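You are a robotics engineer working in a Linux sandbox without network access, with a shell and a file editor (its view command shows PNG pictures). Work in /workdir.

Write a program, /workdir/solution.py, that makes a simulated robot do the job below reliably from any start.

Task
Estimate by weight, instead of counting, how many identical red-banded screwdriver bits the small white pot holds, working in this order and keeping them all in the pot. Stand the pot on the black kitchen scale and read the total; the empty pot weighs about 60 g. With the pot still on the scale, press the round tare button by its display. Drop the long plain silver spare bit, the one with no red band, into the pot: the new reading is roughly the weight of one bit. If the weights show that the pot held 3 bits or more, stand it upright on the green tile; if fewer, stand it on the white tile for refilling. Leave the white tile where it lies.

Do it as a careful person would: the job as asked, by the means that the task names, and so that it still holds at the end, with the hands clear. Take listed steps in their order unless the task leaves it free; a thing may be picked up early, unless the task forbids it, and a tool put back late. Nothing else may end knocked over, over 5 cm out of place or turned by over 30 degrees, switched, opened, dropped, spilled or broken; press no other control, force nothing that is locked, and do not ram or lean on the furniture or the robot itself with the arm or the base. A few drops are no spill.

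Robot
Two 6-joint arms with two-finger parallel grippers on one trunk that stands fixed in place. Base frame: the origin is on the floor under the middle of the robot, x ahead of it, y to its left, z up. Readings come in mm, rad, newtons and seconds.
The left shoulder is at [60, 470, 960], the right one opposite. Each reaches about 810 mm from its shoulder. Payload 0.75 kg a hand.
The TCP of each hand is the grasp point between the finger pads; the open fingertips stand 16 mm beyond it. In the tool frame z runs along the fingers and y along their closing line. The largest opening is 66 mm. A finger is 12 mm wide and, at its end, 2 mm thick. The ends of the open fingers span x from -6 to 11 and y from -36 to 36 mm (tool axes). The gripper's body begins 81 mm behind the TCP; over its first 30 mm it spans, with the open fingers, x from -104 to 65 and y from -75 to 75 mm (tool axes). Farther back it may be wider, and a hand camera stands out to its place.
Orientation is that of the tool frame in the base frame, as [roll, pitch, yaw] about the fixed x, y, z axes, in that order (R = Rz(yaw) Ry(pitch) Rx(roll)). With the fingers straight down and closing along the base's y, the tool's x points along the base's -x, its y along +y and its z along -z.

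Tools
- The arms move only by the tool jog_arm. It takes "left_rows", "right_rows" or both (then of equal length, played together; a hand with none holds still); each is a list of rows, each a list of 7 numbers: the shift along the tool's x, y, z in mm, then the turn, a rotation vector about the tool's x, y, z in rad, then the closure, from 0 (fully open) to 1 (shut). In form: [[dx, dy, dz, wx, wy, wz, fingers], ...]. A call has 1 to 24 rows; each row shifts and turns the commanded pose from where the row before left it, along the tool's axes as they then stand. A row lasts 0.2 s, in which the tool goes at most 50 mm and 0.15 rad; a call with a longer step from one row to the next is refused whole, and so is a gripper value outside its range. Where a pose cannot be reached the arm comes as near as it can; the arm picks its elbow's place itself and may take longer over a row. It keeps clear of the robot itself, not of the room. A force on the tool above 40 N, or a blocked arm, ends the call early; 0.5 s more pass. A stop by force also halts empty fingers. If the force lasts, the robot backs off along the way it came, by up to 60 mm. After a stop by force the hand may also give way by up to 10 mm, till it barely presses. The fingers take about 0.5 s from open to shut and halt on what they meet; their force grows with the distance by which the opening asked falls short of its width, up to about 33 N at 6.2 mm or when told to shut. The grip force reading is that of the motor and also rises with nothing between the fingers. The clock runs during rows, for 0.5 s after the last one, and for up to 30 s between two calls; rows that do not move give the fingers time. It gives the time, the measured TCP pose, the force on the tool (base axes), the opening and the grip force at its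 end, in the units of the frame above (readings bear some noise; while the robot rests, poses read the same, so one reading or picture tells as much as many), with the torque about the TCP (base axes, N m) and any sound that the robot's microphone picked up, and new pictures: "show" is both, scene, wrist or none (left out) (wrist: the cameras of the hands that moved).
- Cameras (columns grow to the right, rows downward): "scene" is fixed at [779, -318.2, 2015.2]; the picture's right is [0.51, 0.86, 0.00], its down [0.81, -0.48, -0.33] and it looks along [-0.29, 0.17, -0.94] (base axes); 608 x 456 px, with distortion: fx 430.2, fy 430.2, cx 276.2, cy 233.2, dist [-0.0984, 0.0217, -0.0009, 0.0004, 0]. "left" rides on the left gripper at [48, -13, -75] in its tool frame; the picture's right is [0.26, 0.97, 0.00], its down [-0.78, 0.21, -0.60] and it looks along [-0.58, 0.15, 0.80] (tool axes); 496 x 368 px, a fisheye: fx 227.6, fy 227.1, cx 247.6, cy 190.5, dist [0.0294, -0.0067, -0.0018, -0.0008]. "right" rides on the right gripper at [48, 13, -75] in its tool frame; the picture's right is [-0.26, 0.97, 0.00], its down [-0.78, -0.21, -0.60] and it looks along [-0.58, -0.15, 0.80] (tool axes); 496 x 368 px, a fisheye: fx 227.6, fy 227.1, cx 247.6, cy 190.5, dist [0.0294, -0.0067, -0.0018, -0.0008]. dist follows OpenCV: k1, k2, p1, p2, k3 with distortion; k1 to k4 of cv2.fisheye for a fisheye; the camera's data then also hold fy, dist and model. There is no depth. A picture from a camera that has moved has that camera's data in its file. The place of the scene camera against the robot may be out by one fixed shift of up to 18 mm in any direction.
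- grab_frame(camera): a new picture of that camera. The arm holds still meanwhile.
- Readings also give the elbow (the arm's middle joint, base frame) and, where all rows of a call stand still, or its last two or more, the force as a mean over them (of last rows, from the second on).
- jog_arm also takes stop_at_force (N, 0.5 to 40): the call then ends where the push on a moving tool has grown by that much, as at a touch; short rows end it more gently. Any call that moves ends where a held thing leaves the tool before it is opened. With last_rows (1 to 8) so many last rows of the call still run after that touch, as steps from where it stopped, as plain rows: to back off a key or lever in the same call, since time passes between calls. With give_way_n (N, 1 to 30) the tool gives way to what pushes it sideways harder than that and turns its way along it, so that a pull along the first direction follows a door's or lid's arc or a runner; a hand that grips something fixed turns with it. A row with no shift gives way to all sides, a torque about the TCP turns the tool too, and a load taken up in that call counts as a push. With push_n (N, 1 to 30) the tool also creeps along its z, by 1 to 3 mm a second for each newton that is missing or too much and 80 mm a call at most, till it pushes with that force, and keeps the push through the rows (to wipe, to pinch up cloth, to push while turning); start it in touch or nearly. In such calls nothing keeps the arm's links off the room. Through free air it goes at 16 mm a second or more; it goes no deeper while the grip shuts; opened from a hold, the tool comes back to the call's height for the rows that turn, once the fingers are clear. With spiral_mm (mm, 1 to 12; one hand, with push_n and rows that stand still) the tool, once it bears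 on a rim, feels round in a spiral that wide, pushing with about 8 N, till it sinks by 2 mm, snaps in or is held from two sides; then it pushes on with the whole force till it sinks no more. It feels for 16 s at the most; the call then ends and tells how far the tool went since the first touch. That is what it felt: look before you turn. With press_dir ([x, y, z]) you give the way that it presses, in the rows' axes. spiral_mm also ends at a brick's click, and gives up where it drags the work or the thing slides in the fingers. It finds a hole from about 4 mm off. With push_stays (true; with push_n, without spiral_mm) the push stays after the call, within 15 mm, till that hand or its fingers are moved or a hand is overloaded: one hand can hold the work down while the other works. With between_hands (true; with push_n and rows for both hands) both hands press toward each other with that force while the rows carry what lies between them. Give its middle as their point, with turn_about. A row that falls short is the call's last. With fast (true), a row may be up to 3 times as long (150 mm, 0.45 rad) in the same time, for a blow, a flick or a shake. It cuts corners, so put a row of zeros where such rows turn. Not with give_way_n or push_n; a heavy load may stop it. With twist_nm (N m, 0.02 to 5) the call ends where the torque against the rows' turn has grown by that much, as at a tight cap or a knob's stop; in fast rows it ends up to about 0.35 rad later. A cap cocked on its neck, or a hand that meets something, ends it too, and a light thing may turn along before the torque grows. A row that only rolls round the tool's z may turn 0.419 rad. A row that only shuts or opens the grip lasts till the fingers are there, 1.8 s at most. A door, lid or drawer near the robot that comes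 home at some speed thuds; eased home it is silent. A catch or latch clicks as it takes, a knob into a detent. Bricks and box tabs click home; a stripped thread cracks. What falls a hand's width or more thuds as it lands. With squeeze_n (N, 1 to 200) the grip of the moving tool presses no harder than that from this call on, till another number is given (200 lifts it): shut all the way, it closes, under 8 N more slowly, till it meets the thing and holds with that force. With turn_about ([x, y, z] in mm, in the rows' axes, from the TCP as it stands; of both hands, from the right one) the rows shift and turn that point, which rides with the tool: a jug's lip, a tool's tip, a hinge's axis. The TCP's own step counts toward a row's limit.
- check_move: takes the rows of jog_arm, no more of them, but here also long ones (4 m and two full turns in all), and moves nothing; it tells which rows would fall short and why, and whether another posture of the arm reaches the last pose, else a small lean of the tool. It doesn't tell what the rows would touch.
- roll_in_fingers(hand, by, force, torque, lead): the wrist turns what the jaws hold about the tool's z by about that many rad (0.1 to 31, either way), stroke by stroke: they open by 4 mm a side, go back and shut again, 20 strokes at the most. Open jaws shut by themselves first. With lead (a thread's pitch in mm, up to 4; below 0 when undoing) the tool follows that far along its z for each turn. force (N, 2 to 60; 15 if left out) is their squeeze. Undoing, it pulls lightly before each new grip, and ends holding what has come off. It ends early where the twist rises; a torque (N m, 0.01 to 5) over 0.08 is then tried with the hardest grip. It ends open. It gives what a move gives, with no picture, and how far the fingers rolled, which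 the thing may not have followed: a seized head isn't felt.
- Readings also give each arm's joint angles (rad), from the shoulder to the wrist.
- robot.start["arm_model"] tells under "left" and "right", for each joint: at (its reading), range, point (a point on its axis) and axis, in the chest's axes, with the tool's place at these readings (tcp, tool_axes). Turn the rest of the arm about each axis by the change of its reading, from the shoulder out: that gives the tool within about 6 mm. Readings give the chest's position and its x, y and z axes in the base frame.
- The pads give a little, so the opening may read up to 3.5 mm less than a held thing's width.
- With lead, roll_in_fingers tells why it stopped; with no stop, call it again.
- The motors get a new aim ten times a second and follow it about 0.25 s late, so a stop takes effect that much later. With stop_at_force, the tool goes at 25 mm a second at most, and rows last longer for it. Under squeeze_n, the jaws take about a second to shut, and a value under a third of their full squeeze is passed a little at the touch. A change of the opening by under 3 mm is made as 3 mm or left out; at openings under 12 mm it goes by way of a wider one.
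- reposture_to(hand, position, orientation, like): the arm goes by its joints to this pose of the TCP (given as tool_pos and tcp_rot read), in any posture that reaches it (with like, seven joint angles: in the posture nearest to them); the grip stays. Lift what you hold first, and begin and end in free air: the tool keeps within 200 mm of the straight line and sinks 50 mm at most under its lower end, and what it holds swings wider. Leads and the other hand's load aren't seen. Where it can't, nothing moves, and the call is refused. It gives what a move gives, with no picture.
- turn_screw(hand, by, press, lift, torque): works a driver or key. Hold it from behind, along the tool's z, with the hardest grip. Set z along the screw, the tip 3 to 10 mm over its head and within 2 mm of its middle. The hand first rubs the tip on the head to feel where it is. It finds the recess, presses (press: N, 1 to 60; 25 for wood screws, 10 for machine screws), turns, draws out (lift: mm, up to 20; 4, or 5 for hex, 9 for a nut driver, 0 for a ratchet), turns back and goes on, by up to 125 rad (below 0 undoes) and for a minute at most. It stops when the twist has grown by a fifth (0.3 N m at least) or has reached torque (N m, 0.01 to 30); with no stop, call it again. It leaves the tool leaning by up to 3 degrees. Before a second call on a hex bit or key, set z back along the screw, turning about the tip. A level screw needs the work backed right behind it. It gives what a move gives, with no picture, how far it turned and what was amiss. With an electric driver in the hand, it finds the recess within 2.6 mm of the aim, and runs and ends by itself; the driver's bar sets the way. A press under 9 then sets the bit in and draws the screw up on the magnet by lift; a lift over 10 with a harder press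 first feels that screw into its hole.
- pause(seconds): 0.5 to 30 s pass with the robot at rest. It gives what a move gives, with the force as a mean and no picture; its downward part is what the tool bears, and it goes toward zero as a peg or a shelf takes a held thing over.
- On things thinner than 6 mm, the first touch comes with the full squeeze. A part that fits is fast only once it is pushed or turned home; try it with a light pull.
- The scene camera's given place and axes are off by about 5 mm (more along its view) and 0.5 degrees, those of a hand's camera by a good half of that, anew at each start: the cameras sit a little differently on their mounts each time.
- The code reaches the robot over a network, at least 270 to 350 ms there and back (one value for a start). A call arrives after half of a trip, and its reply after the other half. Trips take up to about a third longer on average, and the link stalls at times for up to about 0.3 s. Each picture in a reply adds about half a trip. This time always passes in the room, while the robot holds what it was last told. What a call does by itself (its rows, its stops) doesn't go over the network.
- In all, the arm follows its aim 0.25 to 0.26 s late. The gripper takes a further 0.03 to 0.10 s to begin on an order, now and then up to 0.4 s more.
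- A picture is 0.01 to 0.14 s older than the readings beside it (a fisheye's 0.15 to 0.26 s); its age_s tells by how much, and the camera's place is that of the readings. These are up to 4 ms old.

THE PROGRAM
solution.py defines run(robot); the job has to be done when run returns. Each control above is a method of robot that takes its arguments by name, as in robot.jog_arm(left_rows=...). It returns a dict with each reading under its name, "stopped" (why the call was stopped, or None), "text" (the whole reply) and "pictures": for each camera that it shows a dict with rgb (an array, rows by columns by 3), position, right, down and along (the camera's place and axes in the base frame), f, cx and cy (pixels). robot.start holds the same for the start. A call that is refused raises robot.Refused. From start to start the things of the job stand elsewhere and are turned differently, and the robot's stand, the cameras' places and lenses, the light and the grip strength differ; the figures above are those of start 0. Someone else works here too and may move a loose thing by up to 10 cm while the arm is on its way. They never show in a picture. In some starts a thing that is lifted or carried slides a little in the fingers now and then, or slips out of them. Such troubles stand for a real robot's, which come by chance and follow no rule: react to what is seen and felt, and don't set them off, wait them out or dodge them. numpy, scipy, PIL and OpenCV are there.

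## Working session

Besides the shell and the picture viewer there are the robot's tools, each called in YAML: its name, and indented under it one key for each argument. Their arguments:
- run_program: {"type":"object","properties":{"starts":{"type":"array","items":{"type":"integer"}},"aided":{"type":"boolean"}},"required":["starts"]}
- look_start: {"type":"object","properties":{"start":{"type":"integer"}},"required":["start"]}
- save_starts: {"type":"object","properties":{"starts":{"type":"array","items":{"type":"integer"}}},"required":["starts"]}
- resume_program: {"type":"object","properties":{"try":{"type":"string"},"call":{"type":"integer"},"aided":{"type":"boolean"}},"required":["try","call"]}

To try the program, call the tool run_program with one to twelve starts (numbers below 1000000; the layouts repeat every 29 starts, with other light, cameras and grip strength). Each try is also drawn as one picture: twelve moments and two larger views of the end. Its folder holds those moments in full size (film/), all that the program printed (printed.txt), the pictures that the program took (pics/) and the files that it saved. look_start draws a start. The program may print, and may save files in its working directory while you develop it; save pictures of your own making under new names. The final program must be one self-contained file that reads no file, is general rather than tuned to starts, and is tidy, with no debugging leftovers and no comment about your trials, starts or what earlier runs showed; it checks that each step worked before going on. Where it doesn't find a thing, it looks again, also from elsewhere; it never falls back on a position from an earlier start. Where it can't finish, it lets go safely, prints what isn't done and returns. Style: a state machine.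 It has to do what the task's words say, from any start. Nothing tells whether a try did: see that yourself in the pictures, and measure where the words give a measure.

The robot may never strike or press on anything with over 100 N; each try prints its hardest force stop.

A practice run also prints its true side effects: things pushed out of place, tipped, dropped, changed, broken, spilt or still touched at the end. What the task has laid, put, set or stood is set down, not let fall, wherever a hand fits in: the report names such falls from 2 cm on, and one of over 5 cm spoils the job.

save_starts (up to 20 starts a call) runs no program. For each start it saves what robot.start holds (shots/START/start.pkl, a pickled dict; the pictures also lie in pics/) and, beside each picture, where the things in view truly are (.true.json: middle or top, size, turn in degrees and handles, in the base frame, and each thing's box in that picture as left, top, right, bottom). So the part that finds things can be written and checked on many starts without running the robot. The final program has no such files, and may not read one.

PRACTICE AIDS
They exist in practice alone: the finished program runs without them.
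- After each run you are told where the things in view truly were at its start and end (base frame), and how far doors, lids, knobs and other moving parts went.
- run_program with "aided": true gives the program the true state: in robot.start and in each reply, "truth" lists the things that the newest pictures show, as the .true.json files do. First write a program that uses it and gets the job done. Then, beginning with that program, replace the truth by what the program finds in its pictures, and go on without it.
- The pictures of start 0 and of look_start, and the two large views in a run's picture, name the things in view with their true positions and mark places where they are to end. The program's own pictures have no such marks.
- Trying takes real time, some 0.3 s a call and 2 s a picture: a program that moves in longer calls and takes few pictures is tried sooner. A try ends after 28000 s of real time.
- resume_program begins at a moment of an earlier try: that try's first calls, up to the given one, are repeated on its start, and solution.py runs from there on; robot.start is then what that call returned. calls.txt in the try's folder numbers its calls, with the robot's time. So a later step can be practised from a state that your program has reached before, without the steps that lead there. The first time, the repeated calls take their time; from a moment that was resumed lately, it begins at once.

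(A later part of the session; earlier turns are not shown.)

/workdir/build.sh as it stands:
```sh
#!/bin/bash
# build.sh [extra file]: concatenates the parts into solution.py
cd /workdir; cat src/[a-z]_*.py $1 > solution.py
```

```bash
cd /workdir && ./build.sh && sed -n 1,560p solution.py
```

```text
"""Estimate by weight how many bits the pot holds, then stand it on the matching tile.

The scene camera finds the things roughly. Before a hand acts on a thing, the thing's outline
is fitted in that hand's camera, which also corrects the hand's read orientation. The job itself
is the state machine in class Job. Lengths are in mm and angles in rad, in the base frame.
"""
from collections import Counter
from dataclasses import dataclass
from enum import Enum
from functools import cached_property, lru_cache
from itertools import product

import cv2
import numpy as np
from scipy.ndimage import median_filter
from scipy.optimize import least_squares
from scipy.spatial.transform import Rotation

UP = np.array([0.0, 0.0, 1.0])
DEG = np.pi / 180

# The task.
EMPTY_POT_GRAMS = 60.0
ENOUGH_BITS = 3

# The things. A thing's own frame has its origin in the middle of its foot.
BENCH_Z, BENCH_EDGE = 860.0, 500.0
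BENCH_X = (470.0, 830.0)            # the part of the room that is searched
BENCH_Y = (-760.0, 620.0)
POT_HEIGHT, POT_RIM, POT_FOOT, POT_WALL = 50.0, 39.5, 35.0, 2.0
POT_SLOPE = (POT_RIM - POT_FOOT) / POT_HEIGHT
SCALE_SIZE, SCALE_HEIGHT, SCALE_CORNER = (170.0, 220.0), 18.0, 22.0
PAN_SIZE, PAN_MIDDLE = (146.0, 140.0), np.array([0.0, -18.0, SCALE_HEIGHT])
LOGO_MIDDLE = np.array([0.0, -92.0, SCALE_HEIGHT])
DISPLAY_SIZE, DISPLAY_MIDDLE = (61.0, 25.0), np.array([0.0, 86.3, 19.5])
BUTTON_TOP = np.array([-55.0, 86.0, 21.0])
TILE_SIZE, TILE_HEIGHT = (150.0, 74.0), 8.0
BIT_SIZE, BIT_HEIGHT = (50.0, 7.0), 6.4
TILES = ("green tile", "white tile")
TOPS = {"scale": SCALE_HEIGHT, "green tile": TILE_HEIGHT, "white tile": TILE_HEIGHT}
FOOTPRINTS = {"scale": (SCALE_SIZE, SCALE_CORNER), "pot": ((2 * POT_RIM,) * 2, POT_RIM), "bit": (BIT_SIZE, 0.0),
              "green tile": (TILE_SIZE, 0.0), "white tile": (TILE_SIZE, 0.0)}

# The gripper, in the tool frame; a finger's y counts from its gripping face.
FULL_OPENING = 66.0
FINGERTIP = np.array([3.8, 0.0, 16.0])
FINGER_EDGE = np.array([[16.0, 21.8, -25.0], [8.7, 0.3, 16.7], [-1.0, -0.1, 15.5], [-22.9, 6.0, -45.0]])
FINGER_SOLIDS = (
    np.array([[8.7, 0, 16.7], [-1, 0, 15.5], [19, 28, -37], [19, 5, -37], [-30, 8, -62], [-30, 32, -62]]),
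    np.array([[x, y, z] for x, z in ((19, -37), (25, -42), (28, -48), (27, -56), (10, -75), (-20, -60))
              for y in (3, 26)]),
)

# How far off a guess may be: sideways, in height, in lean, in yaw and in the turn of the camera.
FROM_ABOVE = (5.0, 2.0, 0.0, 4 * DEG, 0.0)
UNCALIBRATED = (12.0, 6.0, 0.0, 0.7 * DEG, 4 * DEG)
ROUGH = (11.0, 5.0, 0.0, 3 * DEG, 1.2 * DEG)
NEAR = (4.0, 3.0, 0.0, 2 * DEG, 1.0 * DEG)
LEANING = (10.0, 6.0, 9 * DEG, 0.0, 0.0)
IN_HAND = (4.0, 6.0, 0.0, 0.0, 5 * DEG)

# Moving.
GENTLE, FAST = 18.0, 38.0           # mm a row
CLEAR_HEIGHT = BENCH_Z + 130.0      # an empty hand travels at least this high
TILTS = np.arange(10, 56, 3) * DEG  # of the fingers from straight down
CARRY_HEIGHT = BENCH_Z + SCALE_HEIGHT + 27.0    # of the carried pot's foot, before the arm sags under it
POT_GRIP_DEPTH, POT_OPENING, BIT_OPENING = 19.0, 42.0, 22.0
FULL_SQUEEZE, BIT_SQUEEZE = 200.0, 12.0         # N; a hard pinch can shoot the bit out of the fingertips


def turn(vector):
    """The rotation matrix (or matrices) of a rotation vector (or vectors)."""
    return Rotation.from_rotvec(vector).as_matrix()


def turn_vector(matrix):
    return Rotation.from_matrix(matrix).as_rotvec()


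def heading(angle):
    return np.array([np.cos(angle), np.sin(angle), 0.0])


def level_distance(a, b):
    return float(np.hypot(a[0] - b[0], a[1] - b[1]))


def ramp(value, low, high):
    return np.clip((value - low) / (high - low), 0.0, 1.0)


class Setback(Exception):
    """A step did not work out."""


@dataclass
class Pose:
    place: np.ndarray
    axes: np.ndarray                # as columns

    def to_base(self, points):
        return np.asarray(points) @ self.axes.T + self.place

    def to_own(self, points):
        return (np.asarray(points) - self.place) @ self.axes

    @property
    def slant(self):
        """The angle between the pose's z and the vertical."""
        return np.arccos(min(abs(self.axes[2, 2]), 1.0))

    def shifted(self, shift):
        return Pose(self.place + shift, self.axes)

    def back(self, distance):
        return self.shifted(-distance * self.axes[:, 2])


@dataclass
class Thing(Pose):
    kind: str                       # "pot", "scale", "green tile", "white tile" or "bit"

    @classmethod
    def upright(cls, kind, place, yaw=0.0):
        return cls(place, turn(UP * yaw), kind)

    @property
    def yaw(self):
        return np.arctan2(self.axes[1, 0], self.axes[0, 0])

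    def distance(self, points):
        """How far these points lie beyond the thing's footprint; below 0 over it."""
        size, corner = FOOTPRINTS[self.kind]
        beyond = np.abs(self.to_own(points)[..., :2]) - np.array(size) / 2 + corner
        return np.linalg.norm(np.maximum(beyond, 0), axis=-1) + np.minimum(beyond.max(-1), 0) - corner


# ---------------------------------------------------------------------------------------------
# Pictures

class View:
    """A picture with its camera's pose, and the two features that tell things from the bench:
    how light a pixel is, and how pale (free of the bench's orange)."""

    def __init__(self, picture):
        self.lens = picture
        self.eye = np.array(picture["position"], float)
        self.axes = Rotation.from_matrix([picture[k] for k in ("right", "down", "along")]).as_matrix()
        self.pivot = self.eye
        self.from_hand = picture["model"] == "fisheye"
        self.rgb = np.asarray(picture["rgb"], np.float32)
        soft = cv2.GaussianBlur(self.rgb, (0, 0), 0.7)
        self.light = np.log(soft.mean(2) + 25)
        self.pale = np.log((soft[..., 2] + 20) / (soft[..., 0] + 20))
        self.hidden = np.ones(self.light.shape, np.float32)
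        self.hidden[2:-2, 2:-2] = 0
        if self.from_hand:
            rows, columns = np.indices(self.light.shape)
            height, width = self.light.shape
            self.hidden[np.hypot(columns - width / 2, rows - height / 2) > 0.485 * width] = 1

    def carry(self, old, new):
        """Move the camera along with a frame that goes from one pose to another."""
        self.eye, self.axes = new.to_base(old.to_own(self.eye)), self.axes @ old.axes @ new.axes.T

    def project(self, points):
        x, y, z = np.moveaxis((points - self.eye) @ self.axes.T, -1, 0)
        k = self.lens["dist"]
        if self.from_hand:
            radius = np.hypot(x, y) + 1e-9
            angle = np.minimum(np.arctan2(radius, z), 1.6)
            a2 = angle * angle
            gain = angle * (1 + a2 * (k[0] + a2 * (k[1] + a2 * (k[2] + a2 * k[3])))) / radius
            u, v = gain * x, gain * y
        else:
            x, y = x / z, y / z
            r2 = np.minimum(x * x + y * y, 2.0)
            gain = 1 + r2 * (k[0] + r2 * (k[1] + r2 * k[4]))
            u = gain * x + 2 * k[2] * x * y + k[3] * (r2 + 2 * x * x)
            v = gain * y + 2 * k[3] * x * y + k[2] * (r2 + 2 * y * y)
        return np.stack([self.lens["f"] * u + self.lens["cx"], self.lens["fy"] * v + self.lens["cy"]], -1)

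    @staticmethod
    def sample(image, pixels):
        """The image's values at a grid of pixels."""
        return cv2.remap(image, pixels.astype(np.float32), None, cv2.INTER_LINEAR,
                         borderMode=cv2.BORDER_REPLICATE)

    def hide(self, solid, margin=4):
        """Leave out of all fits what lies behind this convex solid."""
        share = np.linspace(0, 1, 5)[:, None, None, None]
        points = (solid[:, None] * share + solid[None] * (1 - share)).reshape(-1, 3)
        hull = cv2.convexHull(np.round(self.project(points)).astype(np.int32))
        cv2.fillConvexPoly(self.hidden, hull, 1.0)
        cv2.polylines(self.hidden, [hull], True, 1.0, 2 * margin)

    def normals(self, points, tangents):
        """Where outline points appear, and the outline's outward normals there."""
        pixels = self.project(points)
        along = self.project(points + 0.3 * tangents) - pixels
        along /= np.linalg.norm(along, axis=1)[:, None] + 1e-9
        return pixels, np.stack([-along[:, 1], along[:, 0]], 1)

    def contrast(self, pixels, normals, gains, gap):
        """How much each pixel looks like an outline of the kind that its gains describe
        (1 is a clear edge), and whether it is in sight."""
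        inner, outer = pixels - gap * normals, pixels + gap * normals
        light_in, light_out = self.sample(self.light, inner), self.sample(self.light, outer)
        paler = self.sample(self.pale, inner) - self.sample(self.pale, outer)
        line = self.sample(self.light, pixels) - np.maximum(light_in, light_out)
        strength = (np.maximum(gains[..., 0] * paler, 0) + np.maximum(gains[..., 1] * (light_in - light_out), 0)
                    + np.maximum(gains[..., 2] * line, 0))
        seen = self.sample(self.hidden, inner) + self.sample(self.hidden, outer) < 0.1
        return strength * seen, seen

    def edges(self, pixels, normals, gains, reach):
        """The best edge along each normal: its offset in pixels, its strength, and if in sight."""
        steps = np.arange(-reach - 0.5, reach + 0.6, 0.5)
        grid = pixels[:, None] + normals[:, None] * steps[:, None]
        strength, seen = self.contrast(grid, normals[:, None], gains[:, None], 1.5)
        best = (strength * np.exp(-0.5 * (steps / reach) ** 2))[:, 1:-1].argmax(1) + 1
        before, peak, after = (strength[np.arange(len(best)), best + i] for i in (-1, 0, 1))
        shift = np.clip(0.5 * (before - after) / np.minimum(before - 2 * peak + after, -1e-6), -1, 1)
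        return steps[best] + 0.5 * shift, peak, seen[:, len(steps) // 2]


# ---------------------------------------------------------------------------------------------
# Outlines: points, tangents (anticlockwise as the camera sees them) and gains for
# [paler inside, lighter inside, a thin light line], all in the thing's own frame.

def rectangle(size, middle, step, corner=0.0):
    """Points round a level rectangle, and its outward normals there."""
    points, normals = [], []
    for side in range(4):
        out, along = heading(side * np.pi / 2), heading((side + 1) * np.pi / 2)
        depth, half = size[side % 2] / 2, size[1 - side % 2] / 2 - max(corner, 1.5)
        for s in np.linspace(-half, half, max(3, int(2 * half / step))):
            points.append(out * depth + along * s)
            normals.append(out)
        for angle in np.linspace(0, np.pi / 2, 6)[1:-1] if corner else ():
            normals.append(heading(side * np.pi / 2 + angle))
            points.append(out * (depth - corner) + along * half + normals[-1] * corner)
    return np.array(points) + middle, np.array(normals)


def outline_part(points, tangents, gains):
    return points, tangents, np.broadcast_to(gains, (len(points), 3))


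def pot_outline(eye):
    angles = np.linspace(0, 2 * np.pi, 56, endpoint=False)
    out = np.stack([np.cos(angles), np.sin(angles), 0 * angles], 1)
    along = np.cross(UP, out)
    rim, foot = out * POT_RIM + UP * POT_HEIGHT, out * POT_FOOT
    facing = ((out - POT_SLOPE * UP) * (eye - rim)).sum(1) / np.linalg.norm(eye - rim, axis=1)
    far, near, gains = facing < 0, facing > 0.12, [5.0, 2.0, 0.0]
    parts = [outline_part(rim[far], along[far], gains),
             outline_part(foot[~far], along[~far], gains),
             outline_part((rim - out * POT_WALL / 2)[near], along[near], [0.0, 0.0, 8.0])]
    cosine = (POT_FOOT + POT_SLOPE * eye[2]) / max(np.hypot(*eye[:2]), 1e-6)
    for side in (1, -1) if abs(cosine) < 0.9 else ():
        flank = heading(np.arctan2(eye[1], eye[0]) + side * np.arccos(cosine))
        rise = flank * POT_SLOPE + UP
        heights = np.linspace(4, POT_HEIGHT - 4, 9)[:, None]
        parts.append(outline_part(flank * POT_FOOT + rise * heights, np.tile(side * rise, (9, 1)), gains))
    return parts


def scale_outline(eye):
    points, out = rectangle(SCALE_SIZE, UP * SCALE_HEIGHT, 6.0, SCALE_CORNER)
    side_shows = ((eye - points) * out).sum(1) > 0.25 * (eye[2] - SCALE_HEIGHT)
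    window, window_out = rectangle(DISPLAY_SIZE, DISPLAY_MIDDLE, 3.5)
    return [outline_part(points, np.cross(UP, out), np.where(side_shows[:, None], [4.0, 0, 0], [2.0, -2.0, 0])),
            outline_part(window, np.cross(UP, window_out), [0.0, 2.5, 0.0])]


def tile_outline(eye):
    points, out = rectangle(TILE_SIZE, UP * TILE_HEIGHT, 5.0)
    side_shows = ((eye - points) * out).sum(1) > 0.25 * eye[2]
    return [outline_part(points, np.cross(UP, out), np.where(side_shows[:, None], [0, 4.0, 0], [3.0, 2.0, 0]))]


def finger_outline(opening):
    points, tangents = [], []
    for side in (1, -1):
        corners = finger_points(FINGER_EDGE, opening, side)
        for a, b, shares in zip(corners, corners[1:], ((0.1, 0.93, 14), (0.2, 0.8, 5), (0.05, 0.75, 16))):
            points += [a + share * (b - a) for share in np.linspace(*shares)]
            tangents += [side * (b - a) / np.linalg.norm(b - a)] * shares[2]
    return np.array(points), np.array(tangents)


OUTLINES = {"pot": pot_outline, "scale": scale_outline, "green tile": tile_outline, "white tile": tile_outline}


def outline(thing, eye):
    return [np.concatenate(column) for column in zip(*OUTLINES[thing.kind](thing.to_own(eye)))]


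@dataclass
class Fit:
    thing: Thing
    camera_turn: np.ndarray         # how the camera is turned about its pivot from its given pose
    support: float                  # the share of the outline in sight that lies on an edge
    in_sight: float                 # the share of the outline that is in sight

    def project(self, view, points):
        """Where points of the thing's own frame appear."""
        return view.project((self.thing.to_base(points) - view.pivot) @ turn(self.camera_turn) + view.pivot)


def fit_outline(view, guess, spread, tries=1500):
    """Fit a thing's outline to a picture. Spread tells how far off the guess may be: sideways,
    in height, in lean, in yaw, and in the turn of the camera."""
    spread = np.diag(np.array(spread, float)[[0, 0, 1, 2, 2, 3, 4, 4, 4]])
    spread = spread[spread.any(1)]

    def placed(points, changes):
        changes = np.atleast_2d(changes) @ spread
        world = points @ (turn(changes[:, 3:6]) @ guess.axes).transpose(0, 2, 1)
        world += (guess.place + changes[:, :3] - view.pivot)[:, None]
        return world @ turn(changes[:, 6:]) + view.pivot

    def moved(change):
        return Thing(guess.place + (change @ spread)[:3], turn((change @ spread)[3:6]) @ guess.axes, guess.kind)

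    def traced(change):
        eye = turn((change @ spread)[6:]) @ (view.eye - view.pivot) + view.pivot
        points, tangents, gains = outline(moved(change), eye)
        world = placed(points, change)[0]
        return (points, gains, *view.normals(world, placed(points + tangents, change)[0] - world))

    def polish(change):
        for reach in (5.0, 3.0, 2.0):
            points, gains, pixels, normals = traced(change)
            offsets, strength, seen = view.edges(pixels, normals, gains, reach)
            targets = pixels + offsets[:, None] * normals
            weights = ramp(strength, 0.25, 0.8) * seen

            def misfit(option):
                errors = ((view.project(placed(points, option)[0]) - targets) * normals).sum(1)
                return np.r_[weights * errors / np.sqrt(1 + (3 * errors / reach) ** 2), 1.2 * option]

            change = least_squares(misfit, change, max_nfev=8).x
        _, gains, pixels, normals = traced(change)
        offsets, strength, seen = view.edges(pixels, normals, gains, 3.0)
        on_edge = ramp(strength, 0.2, 0.5) * ramp(np.abs(offsets), 2.0, 1.0) * seen
        return Fit(moved(change), (change @ spread)[6:], on_edge.sum() / max(seen.sum(), 15), seen.mean())

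    random = np.random.default_rng(0)
    changes, best = random.normal(size=(tries, len(spread))), np.zeros(len(spread))
    size = np.ptp(traced(best)[2], axis=0).max()
    for gap, jitter in ((10.0, 0.35), (7.0, 0.2), (5.0, 0.1), (3.0, 0.05)):
        points, gains, _, normals = traced(best)
        strength, seen = view.contrast(view.project(placed(points[::2], changes)), normals[::2], gains[::2],
                                       np.clip(size / 12, 2.0, gap))
        score = (np.minimum(strength, 1.0) + 0.3 * ~seen).mean(1) - 0.004 * (changes ** 2).sum(1)
        leaders = changes[np.argsort(-score)[:tries // 40]]
        best = leaders[0]
        changes = np.repeat(leaders, 20, axis=0)
        changes[1:] += jitter * random.normal(size=changes[1:].shape) * random.uniform(size=(len(changes) - 1, 1))
    return max((polish(change) for change in leaders[:9:4]), key=lambda fit: fit.support * np.sqrt(fit.in_sight))


# ---------------------------------------------------------------------------------------------
# Searching a picture

class BenchMap:
    """A picture redrawn as a plan of the level at one height, with colours set against the usual ones."""

    def __init__(self, view, height, step, x_range=BENCH_X, y_range=BENCH_Y):
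        x, y = np.meshgrid(np.arange(*x_range, step), np.arange(*y_range, step))
        self.points, self.step = np.stack([x, y, np.full_like(x, height)], -1), step
        pixels = view.project(self.points)
        self.seen = view.sample(view.hidden, pixels) < 0.1
        redness = np.log(view.sample(view.rgb, pixels) + 20) @ [1.0, -1.0, 0.0]
        self.light, self.pale, self.red = (
            (feature - np.median(feature[self.seen])) * self.seen if self.seen.any() else 0 * feature
            for feature in (view.sample(view.light, pixels), view.sample(view.pale, pixels), redness))

    @cached_property
    def silver(self):
        """Paleness and lightness without the stripes that run along the bench's edge and beyond it."""
        features = np.array([self.pale.clip(-0.1, 0.55), self.light.clip(-0.6, 1.0)])
        edge = features[..., :np.sum(self.points[0, :, 0] < BENCH_EDGE + 18)]
        edge -= median_filter(edge, (1, int(130 / self.step), 1))
        return features * self.seen

    def mean(self, image, size, yaw=0.0, offset=(0.0, 0.0), disc=False):
        """For each place: the image's mean over a rectangle or disc laid there."""
        half = int((np.hypot(*size) / 2 + np.hypot(*offset)) / self.step) + 2
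        x, y = np.meshgrid(*[np.arange(-half, half + 1) * self.step] * 2)
        u = x * np.cos(yaw) + y * np.sin(yaw) - offset[0]
        v = y * np.cos(yaw) - x * np.sin(yaw) - offset[1]
        beyond = np.hypot(u, v) - size[0] / 2 if disc else np.maximum(abs(u) - size[0] / 2, abs(v) - size[1] / 2)
        kernel = ramp(beyond, self.step / 2, -self.step / 2)
        return cv2.filter2D(image.astype(np.float32), -1, (kernel / kernel.sum()).astype(np.float32),
                            borderType=cv2.BORDER_REPLICATE)

    def rim_mean(self, image, size, width, yaw=0.0, disc=False):
        """For each place: the image's mean over a band round a rectangle or disc laid there."""
        wider = (size[0] + 2 * width, size[1] + 2 * width)
        share = np.prod(size) / np.prod(wider)
        return (self.mean(image, wider, yaw, disc=disc) - share * self.mean(image, size, yaw, disc=disc)) / (1 - share)

    def peaks(self, score_at, yaws, count, apart):
        """The best places for a thing, as (score, point of the plan, yaw)."""
        scores = np.array([score_at(self, yaw) for yaw in yaws])
        best, found = np.where(self.seen, scores.max(0), -1.0), []
        for _ in range(count):
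            row, column = np.unravel_index(best.argmax(), best.shape)
            found.append((best[row, column], self.points[row, column], yaws[scores[:, row, column].argmax()]))
            best[np.linalg.norm(self.points - self.points[row, column], axis=-1) < apart] = -1.0
        return found


def scale_score(plan, yaw):
    dark = ramp(plan.light, -0.25, -0.55)
    colourless = np.maximum(ramp(plan.pale, 0.2, 0.45), dark)
    return (plan.mean(colourless, SCALE_SIZE, yaw) - plan.rim_mean(colourless, SCALE_SIZE, 20, yaw)
            + np.minimum(plan.mean(dark, SCALE_SIZE, yaw), 0.4) - 0.4)


def tile_score(plan, yaw):
    plain = ramp(plan.pale, 0.25, 0.45) * ramp(plan.light, -0.35, -0.1)
    return plan.mean(plain, TILE_SIZE, yaw) - plan.rim_mean(plain, TILE_SIZE, 14, yaw)


def pot_score(plan, _yaw):
    plain = ramp(plan.pale, 0.12, 0.35) * ramp(plan.light, -0.6, -0.3)
    rim, floor = (2 * POT_RIM,) * 2, (POT_RIM,) * 2
    ring = plan.rim_mean(plain, floor, POT_RIM / 2, disc=True)
    bands = ramp(plan.mean(ramp(plan.red, 0.15, 0.4), floor, disc=True), 0.0, 0.06)
    return ring * (1 + 0.5 * bands) - plan.rim_mean(plain, rim, 18, disc=True)


def bit_score(plan, yaw, shine=0.5):
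    """By how much a ridge of the bit's length is more silvery than all that lies round it."""
    silver = plan.silver[0] + shine * plan.silver[1]
    ridge, length = silver - ramp(plan.pale, 0.8, 1.0), BIT_SIZE[0]         # what is paler still is blue
    beside, beyond = np.where(plan.seen, silver, 0.5), np.where(plan.seen, silver, 0.15)
    parts = [plan.mean(ridge, (length / 4, 4), yaw, (share * length, 0)) for share in (-0.375, -0.125, 0.125, 0.375)]
    around = [plan.mean(beside, (length, 4), yaw, (0, side * 9.5)) for side in (1, -1)]
    around += [plan.mean(beyond, (12, 6), yaw, (side * (length / 2 + 8), 0)) for side in (1, -1)]
    return 0.7 * np.min(parts, 0) + 0.3 * np.mean(parts, 0) - np.max(around, 0)


@dataclass
class Look:
    """How a kind of thing is looked for."""
    score: object
    level: float                    # the height of what is seen of it, over its foot
    step: float                     # mm a cell of the plan
    yaws: np.ndarray
    count: int                      # of the candidates that are examined
    apart: float
    enough: tuple                   # the least support of a fit that is believed: [scene, hand camera]


LOOKS = {
    "scale": Look(scale_score, SCALE_HEIGHT, 4.0, np.arange(0, 180, 6) * DEG, 1, 100, (0.6, 0.7)),
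    "green tile": Look(tile_score, TILE_HEIGHT, 3.0, np.arange(0, 180, 6) * DEG, 4, 80, (0.55, 0.7)),
    "white tile": Look(tile_score, TILE_HEIGHT, 3.0, np.arange(0, 180, 6) * DEG, 4, 80, (0.55, 0.7)),
    "pot": Look(pot_score, POT_HEIGHT - 5, 3.0, np.zeros(1), 8, 30, (0.5, 0.55)),
    "bit": Look(bit_score, BIT_HEIGHT - 1, 1.5, np.arange(0, 180, 7.5) * DEG, 8, 18, (0.13, 0.2)),
}


def fit_bit(view, guess, spread):
    """Find the bit's ridge near a guess; its score is the fit's support."""
    level, reach = LOOKS["bit"].level, BIT_SIZE[0] / 2 + 15 + 2.5 * spread[0]
    plan = BenchMap(view, guess.place[2] + level, 0.75, *(guess.place[:2, None] + [-reach, reach]))
    near = np.linalg.norm(plan.points - guess.place - level * UP, axis=-1) < 2.5 * spread[0]

    def near_score(plan, yaw):
        # From close by the bit may mirror the dark hand, and is then pale without being light.
        return np.where(near, np.maximum(bit_score(plan, yaw), bit_score(plan, yaw, shine=0.0)), -1.0)

    (score, point, yaw), = plan.peaks(near_score, guess.yaw + np.arange(-12, 13, 2) * DEG, 1, 0)
    return Fit(Thing.upright("bit", point - level * UP, yaw), np.zeros(3), score, plan.seen.mean())


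def fit_thing(view, guess, spread, tries=1500):
    return fit_bit(view, guess, spread) if guess.kind == "bit" else fit_outline(view, guess, spread, tries)


def greenness(view, fit):
    """0 for a white tile and 1 for a green one, judged where the glare is least."""
    along, across = np.meshgrid(np.linspace(-65, 65, 20), np.linspace(-28, 28, 10))
    pixels = fit.project(view, np.stack([along, across, 0 * along + TILE_HEIGHT], -1))
    colours = np.log(view.sample(view.rgb, pixels) + 20)[view.sample(view.hidden, pixels) < 0.1]
    return ramp(np.percentile(colours @ [-0.5, 1.0, -0.5], 85), 0.03, 0.11) if len(colours) else 0.5


def display_light(view, fit):
    """1 if the scale is light where its display should be, and 0 if it is dark there. This tells
    its two ends apart when glare hides the display's outline."""
    along, across = np.meshgrid(np.linspace(-27, 27, 19), np.linspace(-10, 10, 7))
    pixels = fit.project(view, DISPLAY_MIDDLE + np.stack([along, across, 0 * along], -1))
    return ramp(np.percentile(view.sample(view.light, pixels), 40) - np.median(view.light), -0.5, 0.0)


def believable(view, fit):
    kind = fit.thing.kind
    if kind in TILES and view.from_hand and (greenness(view, fit) > 0.35) != (kind == "green tile"):
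        return False
    return fit.support > LOOKS[kind].enough[view.from_hand]


def surface_behind(eye, place, things):
    """Where the line of sight to a place of the bench meets the scale, a tile or else the bench."""
    for kind, top in TOPS.items():
        point = place + (eye - place) * top / (eye - place)[2]
        if kind in things and things[kind].distance(point) < 0:
            return point
    return place


def may_lie_there(thing, things):
    if thing.kind == "bit":
        in_pot = "pot" in things and things["pot"].distance(thing.place) < 5
        is_logo = ("scale" in things and level_distance(things["scale"].to_base(LOGO_MIDDLE), thing.place) < 16
                   and abs(np.sin(thing.yaw - things["scale"].yaw)) < 0.3)
        on_rim = any(abs(things[kind].distance(thing.place)) < 6 for kind in TOPS if kind in things)
        ends = thing.to_base(np.outer([-0.5, 0.5], [BIT_SIZE[0], 0, 0]))
        is_corner = any(things[kind].distance(thing.place) < 0 < things[kind].distance(ends).max() + 6
                        for kind in TILES if kind in things)
        return thing.place[0] > BENCH_EDGE - 8 and not (in_pot or is_logo or on_rim or is_corner)
    return thing.kind == "pot" or all(things[kind].distance(thing.place) > 25 for kind in TOPS if kind in things)


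def search(view, kind, things, doubted):
    """Find a thing in a picture, given the other things and the finds that a closer look denied."""
    look, found = LOOKS[kind], []
    plan = BenchMap(view, BENCH_Z + look.level, look.step)
    for score, point, yaw in plan.peaks(look.score, look.yaws, look.count, look.apart):
        place = surface_behind(view.eye - look.level * UP, point - look.level * UP, things)
        for guess in [Thing.upright(kind, place, yaw + half) for half in (0, np.pi)[:1 + (kind == "scale")]]:
            if score < 0.1 or not may_lie_there(guess, things):
                continue
            fit = fit_thing(view, guess, *((ROUGH, 1000) if view.from_hand else (FROM_ABOVE, 400)))
            doubts = sum(other.kind == kind and level_distance(other.place, fit.thing.place) < 25 for other in doubted)
            rank = (fit.support + 0.5 * score) * 0.7 ** doubts
            ruled_out = doubts > 1 and fit.support * 0.8 ** doubts < look.enough[view.from_hand]
            if kind in TILES:
                rank += 0.35 * greenness(view, fit) * (1 if kind == "green tile" else -1)
            elif kind == "scale":
                rank += 0.3 * display_light(view, fit)
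            if believable(view, fit) and fit.in_sight > 0.5 and not ruled_out and may_lie_there(fit.thing, things):
                found.append((rank, fit.thing))
    return max(found, key=lambda option: option[0])[1] if found else None


# ---------------------------------------------------------------------------------------------
# Reading the display

# The display's type, at 18 cells to the em: ten cells to a digit, five to a space.
GLYPHS = np.array([[" .+#".index(cell) / 3 for cell in row] for row in (
    "  .+##+.     .##+     +####+    +####.       +##.  +######+   .+###+  .########.  +####+    +###+.             ",
    " .######.   +###+    +######+  +######+     +###.  +######+  .######. .########. +##++##+  +######.            ",
```

```bash
cd /workdir && sed -n 551,1143p solution.py | head -330
```

```text
    return max(found, key=lambda option: option[0])[1] if found else None


# ---------------------------------------------------------------------------------------------
# Reading the display

# The display's type, at 18 cells to the em: ten cells to a digit, five to a space.
GLYPHS = np.array([[" .+#".index(cell) / 3 for cell in row] for row in (
    "  .+##+.     .##+     +####+    +####.       +##.  +######+   .+###+  .########.  +####+    +###+.             ",
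    " .######.   +###+    +######+  +######+     +###.  +######+  .######. .########. +##++##+  +######.            ",
    " +#+  +#+  +#++#+   .##+  +## .##+  +##    .####.  +#+       +#+  +#+       +##  ##+  +## .##+  +#+            ",
    " ##.  .##  +. +#+    ++   +## ...   +##    +#.##.  ##.       ##.            ##.  ##.  .## .##.  .##   .+#+..+. ",
    ".##.  .##     +#+         +##       +#+   .#+ ##.  ##++++.  .## ...        +#+   +#+  +#+ .##   .##. .##+.+##+ ",
    ".##.  .##.    +#+        +##.    .+##+   .## .##.  #######+ .##+####.     .##.    +####+  .##.  +##. +#+   ##+ ",
    ".##.  .##.    +#+       +##+     .###.   +#. .##.  ##+..### .###..###     ##+    .######.  +##+####. ##.   +#+ ",
    ".##.  .##.    +#+      +##.       ..##+ .#+  .##.       .##..##.  .##.   .##    .##.  +##   +###+##. ##    .#+ ",
    ".##.  .##     +#+     +##.          .##.+########+       ##..##.  .##.   +#+    .##   .##.      .##  ##.   +#+ ",
    " ##+  +##     +#+    +##.     .##   .##.+#########.++   .##. ##+  .##.  .##+    +##   .##. .+   +##  ##.   +#+ ",
    " +##.+##.  ...##+.. .###+++++ .##+..###      .##.  ###..###  +##+.###   .##.    .##+  +##  ##+.+##.  +##. .##+ ",
    "  +####+   ########..########. +######.      .##.  .######.   +#####.   .##.     +######.  .#####+    +###+##+ ",
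    "   .++.    .+++++++..++++++++   .++++.        ++    .+++.      .++.     .++       .+++.     .+++.      ... +#+ ",
    "                                                                                                           +#. ",
    "                                                                                                     .##. +##  ",
    "                                                                                                      +####+.  ",
    "                                                                                                        ..     ",
)], np.float32)
INK_STEP = 0.4                      # mm a pixel of the display's redrawn picture


def display_ink(view, fit):
    """The display seen square on, 1 for ink and 0 for none, and the size of a camera pixel in it."""
    along, down = np.meshgrid(np.arange(-29.0, 29.1, INK_STEP), np.arange(-11.4, 11.5, INK_STEP))
    pixels = fit.project(view, DISPLAY_MIDDLE + np.stack([-along, down, 0 * along], -1))
    if view.sample(view.hidden, pixels).mean() > 0.1:
        return None, None
    grey = view.sample(view.rgb.mean(2), pixels)
    disc = cv2.getStructuringElement(cv2.MORPH_ELLIPSE, (17, 17))
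    ink = np.maximum(cv2.GaussianBlur(cv2.morphologyEx(grey, cv2.MORPH_CLOSE, disc), (0, 0), 1.5) - grey, 0)
    darkest = cv2.GaussianBlur(cv2.dilate(ink, disc), (0, 0), 3)
    jacobian = [np.diff(pixels, axis=axis).mean((0, 1)) for axis in (1, 0)]
    return ink / np.maximum(darkest, 0.5 * ink.max() + 1e-6), np.linalg.norm(np.linalg.inv(jacobian), axis=0)


def match_number(ink, count, blur):
    """The number with so many digits that fits the ink best: how well the whole text fits, by
    how much its least certain digit wins, and the number."""
    cells = 10 * count + 16
    cell = min(21.5 / 18, 51.5 / cells) / INK_STEP
    ink = np.pad(ink, 12)
    left, top = ink.shape[1] / 2 - cell * cells / 2, ink.shape[0] / 2 - 8.2 * cell
    drawn, digits, margins = np.zeros_like(ink), "", []
    for slot in range(count + 1):
        shapes = [GLYPHS[:13, 10 * d:10 * d + 10] for d in range(10)] if slot < count else [GLYPHS[:, 100:]]
        x, y = int(round(left + cell * (10 * slot + 5 * (slot == count)))), int(round(top))
        shapes = [cv2.GaussianBlur(cv2.resize(shape, None, fx=cell, fy=cell), (0, 0), blur[0], sigmaY=blur[1])
                  for shape in shapes]
        height, width = shapes[0].shape
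        window = ink[y - 4:y + height + 4, x - 5:x + width + 5]
        fits = np.array([cv2.matchTemplate(window, shape, cv2.TM_CCOEFF_NORMED) for shape in shapes])
        best, row, column = np.unravel_index(fits.argmax(), fits.shape)
        drawn[y - 4 + row:, x - 5 + column:][:height, :width] += shapes[best]
        if slot < count:
            second, first = np.sort(fits.max((1, 2)))[-2:]
            digits += str(best)
            margins.append((1 - second) / (1.02 - first))
    return np.corrcoef(drawn[15:-15, 18:-18].ravel(), ink[15:-15, 18:-18].ravel())[0, 1], min(margins), int(digits)


def read_display(view, fit):
    """The grams that the display shows, or None if they cannot be read for sure."""
    ink, pixel = display_ink(view, fit)
    if ink is None:
        return None
    likeness, margin, grams = max(match_number(ink, count, blur * pixel)
                                  for count in (1, 2, 3) for blur in (0.5, 0.9, 1.3))
    return grams if likeness > 0.75 and margin > 1.5 else None


# ---------------------------------------------------------------------------------------------
# An arm

def tool_axes(azimuth, tilt=0.0, lean=0.0, roll=0.0):
    """Fingers down, then tilted toward the azimuth, leaned to its left and rolled about themselves."""
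    return (turn(UP * azimuth) @ turn([lean, 0, 0]) @ turn([0, -tilt, 0]) @ np.diag([-1.0, 1.0, -1.0])
            @ turn(UP * roll))


def finger_points(points, opening, side):
    return (points + [0, opening / 2, 0]) * [1, side, 1]


class Arm:
    """Moves one arm to poses. The joints are soft, so each command leads its joint by the lag
    that is expected for the way it moves, and what lag remains is learned after each move."""

    JOINTS = [0, 1, 3, 4, 5, 6]
    # Lag in mrad of a [rising, falling] joint, per [1, level reach of upper arm, forearm, hand].
    LAG = np.array([[[-3, 0, 0, 0], [11, 10, -14, 4], [-10, 0, 11, -2], [-1, 0, 0, 0], [-6, 0, 0, 7], [-3, 0, 0, 0]],
                    [[2, 0, 0, 0], [6, 26, 22, 5], [-39, 0, 55, -3], [4, 0, 0, 0], [2, 0, 0, 6], [1, 0, 0, 0]]])

    def __init__(self, robot, name):
        self.robot, self.name = robot, name
        self.side = 1 if name == "right" else -1        # the side of the arm on which the bench's middle lies
        model, chest = robot.start["arm_model"][name], np.array(robot.start["chest position"])
        self.zero, self.limits, axes, points = (np.array(model[key])[self.JOINTS]
                                                for key in ("at", "range", "axis", "point"))
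        self.joint_axes, self.joint_points = axes / np.linalg.norm(axes, axis=1)[:, None], points + chest
        self.zero_pose = Pose(model["tcp"] + chest, Rotation.from_matrix(np.transpose(model["tool_axes"])).as_matrix())
        self.shoulder = self.joint_points[1]
        self.links = np.linalg.norm(np.diff([*self.joint_points[[1, 2, 4]], self.zero_pose.place], axis=0), axis=1)
        self.rest = Pose(self.shoulder + [240.0, -70.0 * self.side, 160.0], tool_axes(0.0))
        self.misread = np.zeros(6)      # by how much the joints truly stand beyond their readings
        self.calibrated = False
        self.mount_error, self.mount_support = np.zeros(3), 0.0
        self.extra_lag, self.trim, self.falling = np.zeros((2, 6)), np.zeros(6), np.zeros(6, int)
        self.opening, self.aim = FULL_OPENING, None
        self.take_readings(robot.start)
        self.home_posture = self.posture
        self.fit_camera_mount(robot.start["pictures"][name])

    # Kinematics

    def forward(self, joints):
        """The read pose at these joint angles, and each joint's axis and a point on it."""
        whole, shift, axes, points = np.eye(3), np.zeros(3), [], []
        turns = turn(self.joint_axes * (joints - self.zero)[:, None])
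        for step, axis, point in zip(turns, self.joint_axes, self.joint_points):
            axes.append(whole @ axis)
            points.append(whole @ point + shift)
            shift, whole = shift + whole @ (point - step @ point), whole @ step
        return Pose(whole @ self.zero_pose.place + shift, whole @ self.zero_pose.axes), np.array(axes), np.array(points)

    def inverse(self, pose, joints):
        """The joint angles nearest to the given ones at which the arm reads this pose."""
        for _ in range(60):
            now, axes, points = self.forward(joints)
            error = np.r_[pose.place - now.place, 200 * turn_vector(pose.axes @ now.axes.T)]
            if np.abs(error).max() < 0.02:
                return joints
            jacobian = np.hstack([np.cross(axes, now.place - points), 200 * axes])
            step = np.linalg.solve(jacobian @ jacobian.T + 9 * np.eye(6), jacobian @ error)
            joints = joints + step * min(1.0, 0.2 / np.abs(step).max())
        raise Setback(f"the {self.name} arm cannot reach there")

    def true_axes(self, joints):
        """The hand's true axes within its read ones."""
        return self.forward(joints)[0].axes.T @ self.forward(joints + self.misread)[0].axes

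    def bearing(self, place):
        x, y, _ = place - self.shoulder
        return np.arctan2(y, x)

    def slack(self, pose):
        """By how much the arm is short of its full stretch at this pose."""
        wrist = pose.back(self.links[2]).place
        return self.links[:2].sum() - np.linalg.norm(wrist - self.shoulder)

    def path(self, start, goal, step):
        """Poses from start to goal that sweep round the shoulder."""
        def coordinates(pose):
            azimuth = self.bearing(pose.place)
            return np.r_[level_distance(pose.place, self.shoulder), azimuth, pose.place[2],
                         turn_vector(tool_axes(azimuth).T @ pose.axes)]

        first, last = coordinates(start), coordinates(goal)
        length = max(np.linalg.norm(goal.place - start.place),
                     350 * np.linalg.norm(turn_vector(start.axes.T @ goal.axes)))
        for radius, azimuth, height, *tilt in np.linspace(first, last, int(length / step) + 2)[1:]:
            yield Pose(np.r_[self.shoulder[:2], height] + radius * heading(azimuth), tool_axes(azimuth) @ turn(tilt))

    # Readings

    def take_readings(self, reply):
        self.read = Pose(np.array(reply[f"{self.name}_tool_pos"], float),
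                         Rotation.from_euler("xyz", reply[f"{self.name}_tcp_rot"]).as_matrix())
        self.posture = list(reply[f"{self.name}_joint angles"])
        self.joints = self.inverse(self.read, np.array(self.posture)[self.JOINTS])
        self.pose = Pose(self.read.place, self.read.axes @ self.true_axes(self.joints))
        self.width = reply[f"{self.name}_width"]

    # Moving

    @property
    def parked(self):
        return self.aim is not None and np.linalg.norm(self.read.place - self.rest.place) < 40

    def park(self):
        """Let go, and draw back to the side, out of the scene camera's way."""
        if self.aim is None:
            self.set_aim(self.rest, self.home_posture)
        elif not self.parked:
            self.set_opening(max(self.opening, min(self.width + 14, FULL_OPENING)))
            try:
                self.move(self.lifted(self.pose))
                self.opening = FULL_OPENING
                self.move(self.rest, step=FAST)
            except Setback:
                self.play([self.read.back(70).shifted(30 * UP)])
                self.set_aim(self.rest, self.home_posture)

    def set_aim(self, pose, posture):
        """Command a pose outright; rows then count from it."""
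        self.aim = self.read
        orientation = Rotation.from_matrix(pose.axes).as_euler("xyz")
        reply = self.robot.reposture_to(hand=self.name, position=pose.place.tolist(),
                                        orientation=orientation.tolist(), like=posture)
        self.take_readings(reply)
        self.aim = self.read if reply["stopped"] else pose

    def command(self, joints):
        """The pose to command so that the arm comes to rest at these joint angles."""
        pose, _, points = self.forward(joints)
        reaches = [level_distance(p, self.shoulder) for p in (points[1], points[2], points[4], pose.place)]
        lag = self.LAG @ np.r_[1, np.diff(reaches) / self.links] / 1000 + self.extra_lag
        led = joints - lag[self.falling, np.arange(6)] + self.trim
        if (led < self.limits[:, 0]).any() or (led > self.limits[:, 1]).any():
            raise Setback(f"a joint of the {self.name} arm is at its limit")
        return self.forward(led)[0]

    def play(self, commands, **options):
        """Send commanded poses as rows. Returns why the arm was stopped, if it was."""
        rows, closure, aim = [], 1 - self.opening / FULL_OPENING, self.aim
        for command in commands:
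            shift, twist = command.place - aim.place, turn_vector(aim.axes.T @ command.axes)
            count = int(max(np.linalg.norm(shift) / 48, np.linalg.norm(twist) / 0.14)) + 1
            for part in range(count):
                axes = aim.axes @ turn(twist * part / count)
                rows.append([*(shift @ axes / count).tolist(), *(twist / count).tolist(), closure])
            aim = command
        rows += [[0.0] * 6 + [closure]] * 2
        for first in range(0, len(rows), 24):
            reply = self.robot.jog_arm(**{f"{self.name}_rows": rows[first:first + 24]}, **options)
            self.take_readings(reply)
            if reply["stopped"]:
                self.falling, self.trim = np.ones(6, int), np.zeros(6)
                self.set_aim(self.command(self.joints), self.posture)
                return reply["stopped"]
        self.aim = aim
        return None

    def joint_path(self, goals, step):
        joints, here, path = self.joints, self.pose, []
        for goal in goals:
            for pose in self.path(here, goal, step):
                for _ in range(2):
                    joints = self.inverse(Pose(pose.place, pose.axes @ self.true_axes(joints).T), joints)
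                path.append(joints)
            here = goal
        return path

    def commands(self, path):
        """The commands for a path of joint angles, and each joint's last run without turning back."""
        last, run, commands = self.joints, np.zeros(6), []
        for joints in path:
            moved = np.abs(joints - last) > 0.0015
            turned = moved & ((joints < last) != self.falling)
            run = np.where(turned, 0, run) + moved * np.abs(joints - last)
            last = np.where(moved, joints, last)
            self.falling, self.trim = self.falling ^ turned, self.trim * ~turned
            commands.append(self.command(joints))
        return commands, run

    def follow(self, path):
        """Run along a path of joint angles. Returns why the arm was stopped, if it was, and the
        joints' last runs."""
        for _ in range(7):
            commands, run = self.commands(path)
            stopped = self.play(commands)
            # Near full stretch the joints' friction alone can read as a force.
            if not (stopped and "force" in stopped and self.slack(self.pose) < 60):
                break
            path = path[np.argmin([np.abs(joints - self.joints).max() for joints in path]):]
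        return stopped, run

    def move(self, *goals, step=GENTLE):
        """Pass through these true poses in free air."""
        path = self.joint_path(goals, step)
        self.trim = np.zeros(6)
        stopped, run = self.follow(path)
        if stopped:
            raise Setback(f"the {self.name} arm was {stopped}")
        learned = 0.5 * (run > 0.025) * (self.joints - path[-1])
        self.extra_lag[self.falling, np.arange(6)] += learned.clip(-0.005, 0.005)
        self.trim = learned.clip(-0.005, 0.005)

    def reach(self, goal, tolerance, way=()):
        """Move along the way to the goal, then correct till the hand is within the tolerance along each axis."""
        self.move(*way, goal)
        for _ in range(3):
            if (np.abs(self.read.place - goal.place) < tolerance).all():
                break
            joints = self.joint_path([goal], GENTLE)[-1]
            self.trim = self.trim + (joints - self.joints) * ((joints < self.joints) == self.falling)
            self.follow([joints])

    @staticmethod
    def lifted(pose):
        """This pose, drawn back along the fingers to a height at which the hand clears everything."""
        return pose.back(max(CLEAR_HEIGHT - pose.place[2], 0.0) / -pose.axes[2, 2])

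    def travel(self, goal):
        self.move(self.lifted(self.pose), self.lifted(goal), goal, step=FAST)

    def lower_to_touch(self, goal, beyond=20.0):
        """From just above the goal, go down until the hand no longer follows, and tell if it did."""
        heights = [self.read.place[2]] * 2
        for depth in np.arange(-3.0, beyond, 3.0):
            self.follow(self.joint_path([goal.shifted(-depth * UP)], GENTLE))
            heights.append(self.read.place[2])
            lag = heights[-1] - goal.place[2] + depth
            if depth > -3.0 and abs(heights[-3] - heights[-1]) < 2.2 and lag > 5.0:
                return True
        return False

    def press(self, give):
        """Press down by so many mm of the joints' give; 0 takes the load off."""
        self.play([self.command(self.joints).shifted(-give * UP)])

    def set_opening(self, opening, squeeze=FULL_SQUEEZE):
        if opening != self.opening:
            self.opening = opening
            if self.play([self.aim], squeeze_n=squeeze):
                self.play([self.aim], squeeze_n=squeeze)

    # Seeing

    def fit_camera_mount(self, picture):
        """Find where the camera truly sits on the hand from the outline of the open fingers."""
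        view = View(picture)
        view.carry(self.read, Pose(np.zeros(3), np.eye(3)))
```

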